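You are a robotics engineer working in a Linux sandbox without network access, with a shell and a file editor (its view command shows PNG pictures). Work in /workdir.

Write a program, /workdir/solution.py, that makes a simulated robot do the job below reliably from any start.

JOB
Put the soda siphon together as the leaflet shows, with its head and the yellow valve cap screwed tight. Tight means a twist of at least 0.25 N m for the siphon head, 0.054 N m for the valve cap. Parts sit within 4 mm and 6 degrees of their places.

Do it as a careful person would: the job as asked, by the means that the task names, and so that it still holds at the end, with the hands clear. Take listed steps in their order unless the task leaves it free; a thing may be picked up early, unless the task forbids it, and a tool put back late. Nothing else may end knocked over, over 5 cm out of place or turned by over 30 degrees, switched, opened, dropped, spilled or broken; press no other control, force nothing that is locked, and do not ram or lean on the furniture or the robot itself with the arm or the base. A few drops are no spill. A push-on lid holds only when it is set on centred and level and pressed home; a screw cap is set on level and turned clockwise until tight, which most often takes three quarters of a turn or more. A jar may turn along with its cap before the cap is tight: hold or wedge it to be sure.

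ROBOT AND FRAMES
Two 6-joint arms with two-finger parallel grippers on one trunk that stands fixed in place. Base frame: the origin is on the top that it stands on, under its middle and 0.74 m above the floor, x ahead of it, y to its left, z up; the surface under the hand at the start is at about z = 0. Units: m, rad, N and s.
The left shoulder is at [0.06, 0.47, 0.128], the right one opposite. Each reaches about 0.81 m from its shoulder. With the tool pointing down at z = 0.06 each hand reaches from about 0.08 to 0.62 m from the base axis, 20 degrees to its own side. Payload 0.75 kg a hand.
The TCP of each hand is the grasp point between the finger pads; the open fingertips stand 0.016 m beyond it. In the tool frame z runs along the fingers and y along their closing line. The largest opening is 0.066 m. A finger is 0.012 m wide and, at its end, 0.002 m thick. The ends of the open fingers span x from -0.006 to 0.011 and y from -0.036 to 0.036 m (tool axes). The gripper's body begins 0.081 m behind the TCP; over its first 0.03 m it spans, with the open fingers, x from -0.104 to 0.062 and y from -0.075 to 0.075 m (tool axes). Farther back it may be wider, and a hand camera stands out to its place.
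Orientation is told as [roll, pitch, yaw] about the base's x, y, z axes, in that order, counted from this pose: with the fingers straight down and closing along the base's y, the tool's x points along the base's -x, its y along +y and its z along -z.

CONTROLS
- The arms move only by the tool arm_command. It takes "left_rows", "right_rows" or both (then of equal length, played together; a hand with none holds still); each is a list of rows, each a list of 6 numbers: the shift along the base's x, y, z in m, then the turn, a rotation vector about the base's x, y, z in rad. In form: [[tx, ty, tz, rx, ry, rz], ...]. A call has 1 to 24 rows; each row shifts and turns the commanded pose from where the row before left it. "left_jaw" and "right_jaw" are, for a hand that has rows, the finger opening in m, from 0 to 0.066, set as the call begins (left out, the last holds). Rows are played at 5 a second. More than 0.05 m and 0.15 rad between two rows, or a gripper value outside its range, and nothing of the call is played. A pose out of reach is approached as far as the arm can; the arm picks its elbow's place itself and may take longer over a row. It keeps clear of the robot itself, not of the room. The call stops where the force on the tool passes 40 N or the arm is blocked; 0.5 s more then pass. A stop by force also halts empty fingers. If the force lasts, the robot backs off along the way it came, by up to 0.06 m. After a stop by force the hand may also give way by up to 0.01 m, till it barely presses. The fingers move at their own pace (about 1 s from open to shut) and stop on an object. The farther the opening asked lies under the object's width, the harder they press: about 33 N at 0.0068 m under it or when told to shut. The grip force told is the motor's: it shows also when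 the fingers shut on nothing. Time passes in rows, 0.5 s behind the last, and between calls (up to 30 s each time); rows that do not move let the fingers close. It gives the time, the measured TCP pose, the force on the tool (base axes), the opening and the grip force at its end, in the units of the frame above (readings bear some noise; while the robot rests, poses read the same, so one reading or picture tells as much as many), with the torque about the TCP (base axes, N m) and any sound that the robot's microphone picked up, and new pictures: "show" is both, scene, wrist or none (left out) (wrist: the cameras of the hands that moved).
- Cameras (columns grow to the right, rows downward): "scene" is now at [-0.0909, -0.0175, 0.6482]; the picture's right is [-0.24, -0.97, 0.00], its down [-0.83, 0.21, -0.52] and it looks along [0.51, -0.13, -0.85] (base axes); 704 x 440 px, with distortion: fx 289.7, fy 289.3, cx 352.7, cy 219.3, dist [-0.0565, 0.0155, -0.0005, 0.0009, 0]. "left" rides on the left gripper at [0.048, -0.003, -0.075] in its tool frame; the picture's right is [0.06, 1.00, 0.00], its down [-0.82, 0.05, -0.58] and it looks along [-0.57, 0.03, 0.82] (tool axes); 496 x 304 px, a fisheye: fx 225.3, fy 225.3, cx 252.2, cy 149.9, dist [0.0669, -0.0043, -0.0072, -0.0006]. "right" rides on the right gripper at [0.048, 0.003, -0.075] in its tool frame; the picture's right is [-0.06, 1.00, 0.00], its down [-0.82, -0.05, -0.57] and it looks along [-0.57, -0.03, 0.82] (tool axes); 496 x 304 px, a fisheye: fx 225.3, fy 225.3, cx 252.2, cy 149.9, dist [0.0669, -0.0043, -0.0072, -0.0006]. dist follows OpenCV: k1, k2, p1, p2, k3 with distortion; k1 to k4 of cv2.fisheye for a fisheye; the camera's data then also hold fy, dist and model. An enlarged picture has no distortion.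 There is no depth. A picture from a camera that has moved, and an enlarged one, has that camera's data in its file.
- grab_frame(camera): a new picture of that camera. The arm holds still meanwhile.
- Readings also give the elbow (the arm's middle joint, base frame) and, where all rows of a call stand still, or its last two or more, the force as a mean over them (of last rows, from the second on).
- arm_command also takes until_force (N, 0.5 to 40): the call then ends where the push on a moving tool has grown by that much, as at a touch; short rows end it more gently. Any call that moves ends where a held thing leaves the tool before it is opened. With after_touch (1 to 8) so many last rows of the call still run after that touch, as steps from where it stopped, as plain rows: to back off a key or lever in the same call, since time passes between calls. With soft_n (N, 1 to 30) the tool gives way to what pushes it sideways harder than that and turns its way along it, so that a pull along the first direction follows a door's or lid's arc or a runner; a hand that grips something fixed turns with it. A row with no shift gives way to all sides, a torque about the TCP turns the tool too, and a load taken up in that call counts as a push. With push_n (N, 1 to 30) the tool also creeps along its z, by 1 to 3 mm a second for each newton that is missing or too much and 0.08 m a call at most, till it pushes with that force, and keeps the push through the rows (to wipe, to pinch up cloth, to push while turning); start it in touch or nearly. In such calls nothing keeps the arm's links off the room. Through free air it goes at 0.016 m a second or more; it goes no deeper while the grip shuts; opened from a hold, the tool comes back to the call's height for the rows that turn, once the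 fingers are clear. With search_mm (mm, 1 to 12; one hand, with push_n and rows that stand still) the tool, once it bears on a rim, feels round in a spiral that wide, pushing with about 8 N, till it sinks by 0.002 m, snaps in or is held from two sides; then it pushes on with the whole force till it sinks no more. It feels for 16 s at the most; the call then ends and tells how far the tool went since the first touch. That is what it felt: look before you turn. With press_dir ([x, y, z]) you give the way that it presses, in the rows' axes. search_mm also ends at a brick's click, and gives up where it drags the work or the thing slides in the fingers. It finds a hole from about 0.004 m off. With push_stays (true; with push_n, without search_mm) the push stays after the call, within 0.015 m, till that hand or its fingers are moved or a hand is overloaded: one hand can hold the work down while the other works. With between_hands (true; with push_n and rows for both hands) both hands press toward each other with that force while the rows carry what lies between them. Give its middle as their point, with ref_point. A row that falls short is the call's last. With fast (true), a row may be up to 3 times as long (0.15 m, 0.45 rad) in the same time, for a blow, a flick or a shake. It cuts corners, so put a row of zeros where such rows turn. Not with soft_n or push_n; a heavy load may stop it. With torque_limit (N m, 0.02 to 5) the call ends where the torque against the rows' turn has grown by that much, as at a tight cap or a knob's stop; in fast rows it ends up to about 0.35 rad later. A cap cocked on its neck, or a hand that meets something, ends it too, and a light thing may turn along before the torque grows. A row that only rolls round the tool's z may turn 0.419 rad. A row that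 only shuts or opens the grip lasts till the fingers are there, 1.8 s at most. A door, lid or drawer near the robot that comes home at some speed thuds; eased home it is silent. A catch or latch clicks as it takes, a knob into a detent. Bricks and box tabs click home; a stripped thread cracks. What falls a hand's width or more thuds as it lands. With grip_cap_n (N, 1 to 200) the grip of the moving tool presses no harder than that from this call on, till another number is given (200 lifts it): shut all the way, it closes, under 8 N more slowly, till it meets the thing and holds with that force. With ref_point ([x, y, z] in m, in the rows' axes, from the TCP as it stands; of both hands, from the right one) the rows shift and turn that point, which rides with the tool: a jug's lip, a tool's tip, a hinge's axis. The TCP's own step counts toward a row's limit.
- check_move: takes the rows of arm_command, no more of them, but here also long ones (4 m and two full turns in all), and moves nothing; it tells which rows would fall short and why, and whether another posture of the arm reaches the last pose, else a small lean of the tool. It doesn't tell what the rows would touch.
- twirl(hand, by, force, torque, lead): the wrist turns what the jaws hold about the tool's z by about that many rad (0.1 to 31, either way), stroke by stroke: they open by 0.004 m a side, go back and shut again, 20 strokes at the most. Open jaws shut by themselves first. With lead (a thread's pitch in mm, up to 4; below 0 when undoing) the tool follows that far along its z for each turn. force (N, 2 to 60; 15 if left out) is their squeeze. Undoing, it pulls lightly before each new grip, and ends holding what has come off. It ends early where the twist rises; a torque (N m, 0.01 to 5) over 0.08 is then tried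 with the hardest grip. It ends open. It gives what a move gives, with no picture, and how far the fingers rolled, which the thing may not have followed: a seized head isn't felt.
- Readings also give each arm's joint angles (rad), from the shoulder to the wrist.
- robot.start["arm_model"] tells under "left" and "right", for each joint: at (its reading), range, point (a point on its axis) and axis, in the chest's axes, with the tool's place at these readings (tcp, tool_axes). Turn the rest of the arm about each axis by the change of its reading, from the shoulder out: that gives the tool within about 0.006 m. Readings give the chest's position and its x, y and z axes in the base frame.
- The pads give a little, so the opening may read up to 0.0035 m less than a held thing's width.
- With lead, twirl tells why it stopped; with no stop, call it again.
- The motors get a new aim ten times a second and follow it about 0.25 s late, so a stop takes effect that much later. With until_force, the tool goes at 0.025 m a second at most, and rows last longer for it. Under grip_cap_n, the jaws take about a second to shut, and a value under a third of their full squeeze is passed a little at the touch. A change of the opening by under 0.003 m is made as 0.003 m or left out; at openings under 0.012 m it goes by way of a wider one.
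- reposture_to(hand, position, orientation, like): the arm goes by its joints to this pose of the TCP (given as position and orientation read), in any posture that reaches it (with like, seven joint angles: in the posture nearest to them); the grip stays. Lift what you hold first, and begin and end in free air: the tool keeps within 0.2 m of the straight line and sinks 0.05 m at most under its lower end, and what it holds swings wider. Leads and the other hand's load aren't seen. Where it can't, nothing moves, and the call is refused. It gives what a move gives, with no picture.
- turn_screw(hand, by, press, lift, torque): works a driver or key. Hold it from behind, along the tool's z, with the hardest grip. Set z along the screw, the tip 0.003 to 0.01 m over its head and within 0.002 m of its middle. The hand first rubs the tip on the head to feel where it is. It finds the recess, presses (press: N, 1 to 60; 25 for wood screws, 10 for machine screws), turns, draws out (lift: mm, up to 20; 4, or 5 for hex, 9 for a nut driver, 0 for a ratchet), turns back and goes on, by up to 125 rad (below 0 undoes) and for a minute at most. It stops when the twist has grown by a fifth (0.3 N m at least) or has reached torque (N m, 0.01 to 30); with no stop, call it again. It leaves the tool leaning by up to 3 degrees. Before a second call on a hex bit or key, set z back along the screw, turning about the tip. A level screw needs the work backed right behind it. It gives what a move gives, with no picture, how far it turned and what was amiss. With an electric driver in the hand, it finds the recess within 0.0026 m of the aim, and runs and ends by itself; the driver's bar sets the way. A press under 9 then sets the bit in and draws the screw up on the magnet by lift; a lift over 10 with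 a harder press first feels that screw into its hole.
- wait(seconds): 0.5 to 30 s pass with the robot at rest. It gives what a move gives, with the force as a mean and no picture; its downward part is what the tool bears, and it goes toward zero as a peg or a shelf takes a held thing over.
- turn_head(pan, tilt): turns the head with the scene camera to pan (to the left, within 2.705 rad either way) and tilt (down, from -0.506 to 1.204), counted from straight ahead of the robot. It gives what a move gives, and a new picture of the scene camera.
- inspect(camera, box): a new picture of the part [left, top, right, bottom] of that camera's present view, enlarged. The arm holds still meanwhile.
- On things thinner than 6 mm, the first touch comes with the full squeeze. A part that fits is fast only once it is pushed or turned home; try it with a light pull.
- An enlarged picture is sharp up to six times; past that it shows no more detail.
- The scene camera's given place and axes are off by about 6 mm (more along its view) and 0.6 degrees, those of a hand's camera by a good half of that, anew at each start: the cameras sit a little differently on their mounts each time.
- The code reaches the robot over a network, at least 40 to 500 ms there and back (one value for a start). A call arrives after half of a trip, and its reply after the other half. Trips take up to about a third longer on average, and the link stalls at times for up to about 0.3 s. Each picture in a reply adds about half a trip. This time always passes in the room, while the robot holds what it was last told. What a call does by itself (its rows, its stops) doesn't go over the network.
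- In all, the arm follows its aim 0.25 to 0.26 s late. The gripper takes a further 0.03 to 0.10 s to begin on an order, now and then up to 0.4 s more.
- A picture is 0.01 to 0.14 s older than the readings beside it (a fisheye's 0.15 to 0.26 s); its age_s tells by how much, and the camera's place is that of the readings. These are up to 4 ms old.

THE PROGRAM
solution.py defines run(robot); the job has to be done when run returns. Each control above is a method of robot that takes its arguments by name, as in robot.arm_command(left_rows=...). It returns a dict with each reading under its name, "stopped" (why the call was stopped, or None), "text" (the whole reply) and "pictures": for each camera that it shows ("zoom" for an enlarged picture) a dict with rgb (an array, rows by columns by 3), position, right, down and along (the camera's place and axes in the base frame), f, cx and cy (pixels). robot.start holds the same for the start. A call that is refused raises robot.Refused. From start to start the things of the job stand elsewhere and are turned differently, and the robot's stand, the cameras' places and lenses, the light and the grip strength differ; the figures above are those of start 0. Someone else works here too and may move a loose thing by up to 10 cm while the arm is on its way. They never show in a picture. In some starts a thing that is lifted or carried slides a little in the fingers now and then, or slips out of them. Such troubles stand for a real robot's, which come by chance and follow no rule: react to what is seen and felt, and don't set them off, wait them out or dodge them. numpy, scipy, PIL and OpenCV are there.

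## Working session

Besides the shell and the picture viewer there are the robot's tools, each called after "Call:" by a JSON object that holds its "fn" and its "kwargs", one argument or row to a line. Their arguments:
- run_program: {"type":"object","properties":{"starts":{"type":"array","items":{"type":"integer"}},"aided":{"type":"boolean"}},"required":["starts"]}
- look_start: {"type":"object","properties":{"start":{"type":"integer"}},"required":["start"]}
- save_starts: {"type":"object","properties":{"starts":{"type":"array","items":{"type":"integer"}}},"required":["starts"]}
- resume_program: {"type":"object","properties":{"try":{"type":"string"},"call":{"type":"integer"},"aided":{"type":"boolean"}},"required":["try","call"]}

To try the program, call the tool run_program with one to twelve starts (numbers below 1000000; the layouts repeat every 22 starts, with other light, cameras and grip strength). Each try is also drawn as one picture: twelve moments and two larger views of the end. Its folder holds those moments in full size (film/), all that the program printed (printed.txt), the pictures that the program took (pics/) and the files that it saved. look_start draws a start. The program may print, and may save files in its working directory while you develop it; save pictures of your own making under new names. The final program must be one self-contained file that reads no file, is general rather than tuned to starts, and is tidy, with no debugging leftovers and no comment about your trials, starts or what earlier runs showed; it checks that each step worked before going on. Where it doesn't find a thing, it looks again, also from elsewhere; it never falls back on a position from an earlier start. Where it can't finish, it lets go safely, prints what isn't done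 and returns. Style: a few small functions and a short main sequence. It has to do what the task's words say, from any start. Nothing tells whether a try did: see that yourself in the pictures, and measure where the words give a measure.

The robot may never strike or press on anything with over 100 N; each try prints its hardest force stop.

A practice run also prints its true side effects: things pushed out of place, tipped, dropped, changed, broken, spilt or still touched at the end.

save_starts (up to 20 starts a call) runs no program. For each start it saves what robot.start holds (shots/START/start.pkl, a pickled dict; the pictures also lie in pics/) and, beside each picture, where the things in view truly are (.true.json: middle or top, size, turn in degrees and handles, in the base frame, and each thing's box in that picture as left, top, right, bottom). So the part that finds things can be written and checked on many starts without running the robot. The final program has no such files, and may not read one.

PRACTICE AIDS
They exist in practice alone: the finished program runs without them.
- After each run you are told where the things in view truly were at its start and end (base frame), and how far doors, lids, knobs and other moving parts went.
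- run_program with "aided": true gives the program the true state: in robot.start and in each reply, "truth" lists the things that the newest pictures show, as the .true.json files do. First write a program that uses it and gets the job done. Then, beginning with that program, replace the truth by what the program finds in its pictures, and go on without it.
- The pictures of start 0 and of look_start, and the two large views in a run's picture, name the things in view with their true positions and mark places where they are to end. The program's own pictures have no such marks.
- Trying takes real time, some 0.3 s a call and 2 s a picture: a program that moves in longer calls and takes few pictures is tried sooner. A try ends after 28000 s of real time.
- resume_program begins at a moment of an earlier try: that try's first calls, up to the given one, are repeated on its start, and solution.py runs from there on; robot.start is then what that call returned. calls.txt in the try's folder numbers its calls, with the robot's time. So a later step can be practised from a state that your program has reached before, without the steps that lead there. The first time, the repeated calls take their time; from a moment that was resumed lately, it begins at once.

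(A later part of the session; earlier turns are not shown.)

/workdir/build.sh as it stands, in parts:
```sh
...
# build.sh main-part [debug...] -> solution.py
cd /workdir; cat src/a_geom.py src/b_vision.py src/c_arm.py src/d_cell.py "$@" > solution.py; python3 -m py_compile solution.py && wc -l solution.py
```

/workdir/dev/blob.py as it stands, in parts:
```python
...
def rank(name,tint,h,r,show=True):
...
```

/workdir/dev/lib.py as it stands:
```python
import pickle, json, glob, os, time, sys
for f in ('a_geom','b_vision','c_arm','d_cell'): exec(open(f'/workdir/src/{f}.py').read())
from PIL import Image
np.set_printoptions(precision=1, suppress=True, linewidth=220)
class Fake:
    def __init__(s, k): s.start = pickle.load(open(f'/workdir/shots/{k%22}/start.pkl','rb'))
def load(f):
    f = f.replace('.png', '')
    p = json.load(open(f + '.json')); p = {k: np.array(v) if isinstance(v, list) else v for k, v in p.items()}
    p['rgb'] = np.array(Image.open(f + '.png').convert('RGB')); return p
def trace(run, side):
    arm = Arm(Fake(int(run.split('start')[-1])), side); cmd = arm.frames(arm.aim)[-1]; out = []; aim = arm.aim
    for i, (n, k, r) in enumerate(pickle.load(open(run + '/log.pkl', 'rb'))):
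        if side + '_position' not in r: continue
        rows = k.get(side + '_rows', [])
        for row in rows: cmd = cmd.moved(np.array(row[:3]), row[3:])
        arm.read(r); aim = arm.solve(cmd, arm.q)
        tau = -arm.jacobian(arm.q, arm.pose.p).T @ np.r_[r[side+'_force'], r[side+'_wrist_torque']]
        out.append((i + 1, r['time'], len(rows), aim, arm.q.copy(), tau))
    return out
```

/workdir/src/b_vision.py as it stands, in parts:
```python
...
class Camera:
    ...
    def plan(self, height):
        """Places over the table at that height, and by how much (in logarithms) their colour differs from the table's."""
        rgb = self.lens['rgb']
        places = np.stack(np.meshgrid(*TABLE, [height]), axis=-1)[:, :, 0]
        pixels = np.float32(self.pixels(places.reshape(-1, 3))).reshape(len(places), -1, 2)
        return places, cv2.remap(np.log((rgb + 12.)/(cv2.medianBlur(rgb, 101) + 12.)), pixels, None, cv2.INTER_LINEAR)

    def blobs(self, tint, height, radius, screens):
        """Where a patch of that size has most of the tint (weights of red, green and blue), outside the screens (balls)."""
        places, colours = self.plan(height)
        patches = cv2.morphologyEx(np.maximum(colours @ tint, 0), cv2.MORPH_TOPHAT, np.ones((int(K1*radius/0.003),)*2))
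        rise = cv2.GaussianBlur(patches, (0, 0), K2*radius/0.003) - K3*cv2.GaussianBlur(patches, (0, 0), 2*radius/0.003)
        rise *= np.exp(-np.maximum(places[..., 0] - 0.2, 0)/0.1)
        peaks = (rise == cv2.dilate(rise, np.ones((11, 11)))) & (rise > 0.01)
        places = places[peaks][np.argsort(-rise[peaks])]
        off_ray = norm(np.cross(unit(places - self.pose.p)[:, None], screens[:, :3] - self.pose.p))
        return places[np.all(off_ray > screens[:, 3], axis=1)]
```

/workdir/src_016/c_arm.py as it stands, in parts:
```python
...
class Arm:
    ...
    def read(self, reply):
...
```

View /workdir/v/m.png

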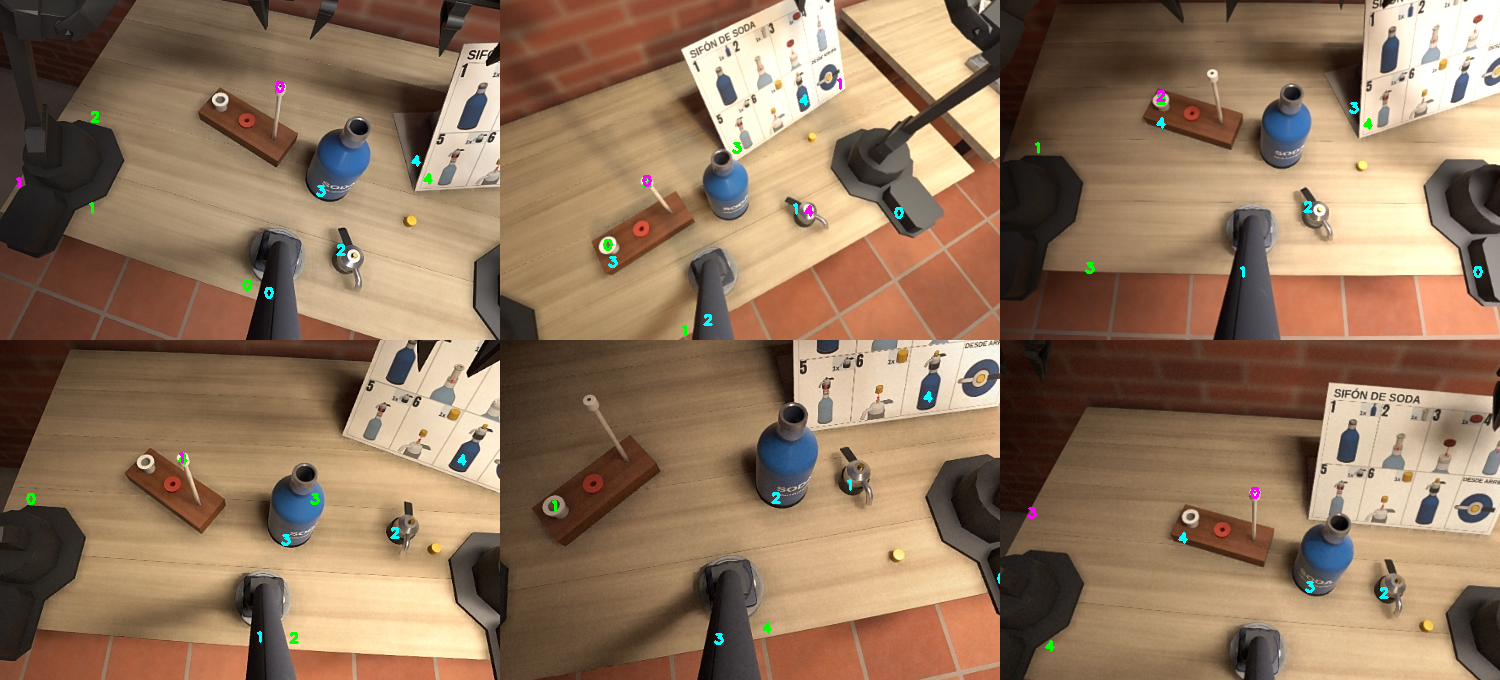

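```bash
cd /workdir; python3 - <<'E'
p='src/b_vision.py'; s=open(p).read()
s=s.replace("cv2.remap(np.log((rgb + 12.)/(cv2.medianBlur(rgb, 101) + 12.)), pixels, None, cv2.INTER_LINEAR)","cv2.remap(np.log(rgb + 12.), pixels, None, cv2.INTER_LINEAR, None, cv2.BORDER_REPLICATE)")
s=s.replace("cv2.morphologyEx(np.maximum(colours @ tint, 0), ","cv2.morphologyEx(colours @ tint, ")
open(p,'w').write(s)
E
sed -i 's/^SC=.*/SC=np.array([(0.01,0,0,.04),*[(0.01-.2*z,0,z,.025) for z in np.arange(.05,.4,.05)],(.06,.47,0,.1),(.06,-.47,0,.1),(-.05,.47,0,.05),(-.05,-.47,0,.05)])/' dev/blob.py
cat > dev/blob3.py <<'E'
exec(open('/workdir/dev/blob.py').read().split("if __name__")[0])
for K1,K2,K3 in ((2.6,.7,1),(2.2,.7,.5)):
    print(K1,K2,K3)
    for a in [('bottle',(-1,0,1),.11,.045),('neck sleeve',(0,0,1),.061,.0175),('neck sleeve',(-.5,0,1),.061,.0175),('sealing ring',(1,-1,0),.042,.0175),
      ('riser tube',(0,0,1),.208,.009),('riser tube',(-.6,0,1),.208,.009),('riser tube',(-.8,0,1),.208,.009),('siphon head',(-1,0,0),.03,.025),('siphon head',(-1,0,.7),.035,.025),('valve cap',(0,.9,-1),.012,.009)]: rank(*a)
E
python3 dev/blob3.py | cut -c1-230
```

```text
2.6 0.7 1
bottle (-1, 0, 1) 0.11 0.045 n 42 first 42 ranks [] maxerr 19 []
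neck sleeve (0, 0, 1) 0.061 0.0175 n 42 first 33 ranks [1, 1, 1, 1, 1, 1, 1, 2, 2] maxerr 27 []
neck sleeve (-0.5, 0, 1) 0.061 0.0175 n 42 first 33 ranks [1, 1, 1, 1, 1, 1, 1, 1, 2] maxerr 25 []
sealing ring (1, -1, 0) 0.042 0.0175 n 42 first 41 ranks [1] maxerr 20 []
riser tube (0, 0, 1) 0.208 0.009 n 42 first 9 ranks [1, 1, 1, 1, 1, 1, 1, 1, 2, 2, 2, 2, 2, 2, 2, 2, 2, 2, 3, 3, 3, 3, 3, 3, 3, 4, 5, 5, 5, 6, 7, 8, 9] maxerr 19 ['102', '106', '108', '111', '118', '16', '20']
riser tube (-0.6, 0, 1) 0.208 0.009 n 42 first 8 ranks [1, 1, 1, 1, 1, 1, 1, 1, 1, 1, 1, 1, 1, 1, 1, 1, 2, 2, 2, 2, 2, 2, 2, 2, 2, 2, 3, 3, 3, 4, 4, 5, 7, 7] maxerr 17 ['106', '111', '20']
riser tube (-0.8, 0, 1) 0.208 0.009 n 42 first 9 ranks [1, 1, 1, 1, 1, 1, 1, 1, 1, 1, 1, 1, 2, 2, 2, 2, 2, 2, 2, 2, 2, 2, 3, 3, 3, 3, 3, 4, 4, 5, 7, 9, 9] maxerr 17 ['106', '108', '111', '20']
siphon head (-1, 0, 0) 0.03 0.025 n 42 first 24 ranks [1, 1, 1, 1, 1, 1, 1, 1, 1, 1, 1, 1, 1, 1, 1, 1, 2, 99] maxerr 35 ['10']
siphon head (-1, 0, 0.7) 0.035 0.025 n 42 first 20 ranks [1, 1, 1, 1, 1, 1, 1, 1, 1, 1, 1, 1, 1, 1, 1, 1, 1, 2, 2, 2, 2, 3] maxerr 29 []
valve cap (0, 0.9, -1) 0.012 0.009 n 42 first 42 ranks [] maxerr 26 []
2.2 0.7 0.5
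bottle (-1, 0, 1) 0.11 0.045 n 42 first 42 ranks [] maxerr 19 []
neck sleeve (0, 0, 1) 0.061 0.0175 n 42 first 34 ranks [1, 1, 1, 1, 1, 1, 1, 2] maxerr 23 []
neck sleeve (-0.5, 0, 1) 0.061 0.0175 n 42 first 36 ranks [1, 1, 1, 1, 1, 2] maxerr 25 []
sealing ring (1, -1, 0) 0.042 0.0175 n 42 first 42 ranks [] maxerr 20 []
riser tube (0, 0, 1) 0.208 0.009 n 42 first 8 ranks [1, 1, 2, 2, 3, 4, 4, 4, 4, 4, 4, 5, 5, 5, 6, 6, 6, 7, 7, 7, 7, 8, 9, 9, 9, 9, 10, 11, 12, 14, 17, 19, 20, 21] maxerr 17 ['0', '1', '10', '100', '102', '106', '107', '108', '109'
riser tube (-0.6, 0, 1) 0.208 0.009 n 42 first 9 ranks [1, 1, 1, 1, 2, 2, 2, 2, 2, 3, 3, 3, 4, 4, 4, 4, 5, 5, 5, 5, 6, 6, 7, 7, 7, 7, 9, 9, 9, 10, 12, 13, 23] maxerr 33 ['1', '10', '106', '107', '108', '111', '115', '118', '14']
riser tube (-0.8, 0, 1) 0.208 0.009 n 42 first 11 ranks [1, 1, 2, 2, 2, 2, 2, 2, 3, 4, 4, 5, 5, 5, 6, 6, 6, 7, 7, 7, 8, 8, 8, 8, 8, 10, 11, 12, 15, 19, 23] maxerr 33 ['1', '104', '106', '107', '108', '111', '113', '115', '116']
siphon head (-1, 0, 0) 0.03 0.025 n 42 first 40 ranks [1, 1] maxerr 35 []
siphon head (-1, 0, 0.7) 0.035 0.025 n 42 first 28 ranks [1, 1, 1, 1, 1, 1, 1, 1, 1, 1, 1, 1, 1, 2] maxerr 29 []
valve cap (0, 0.9, -1) 0.012 0.009 n 42 first 42 ranks [] maxerr 26 []
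```

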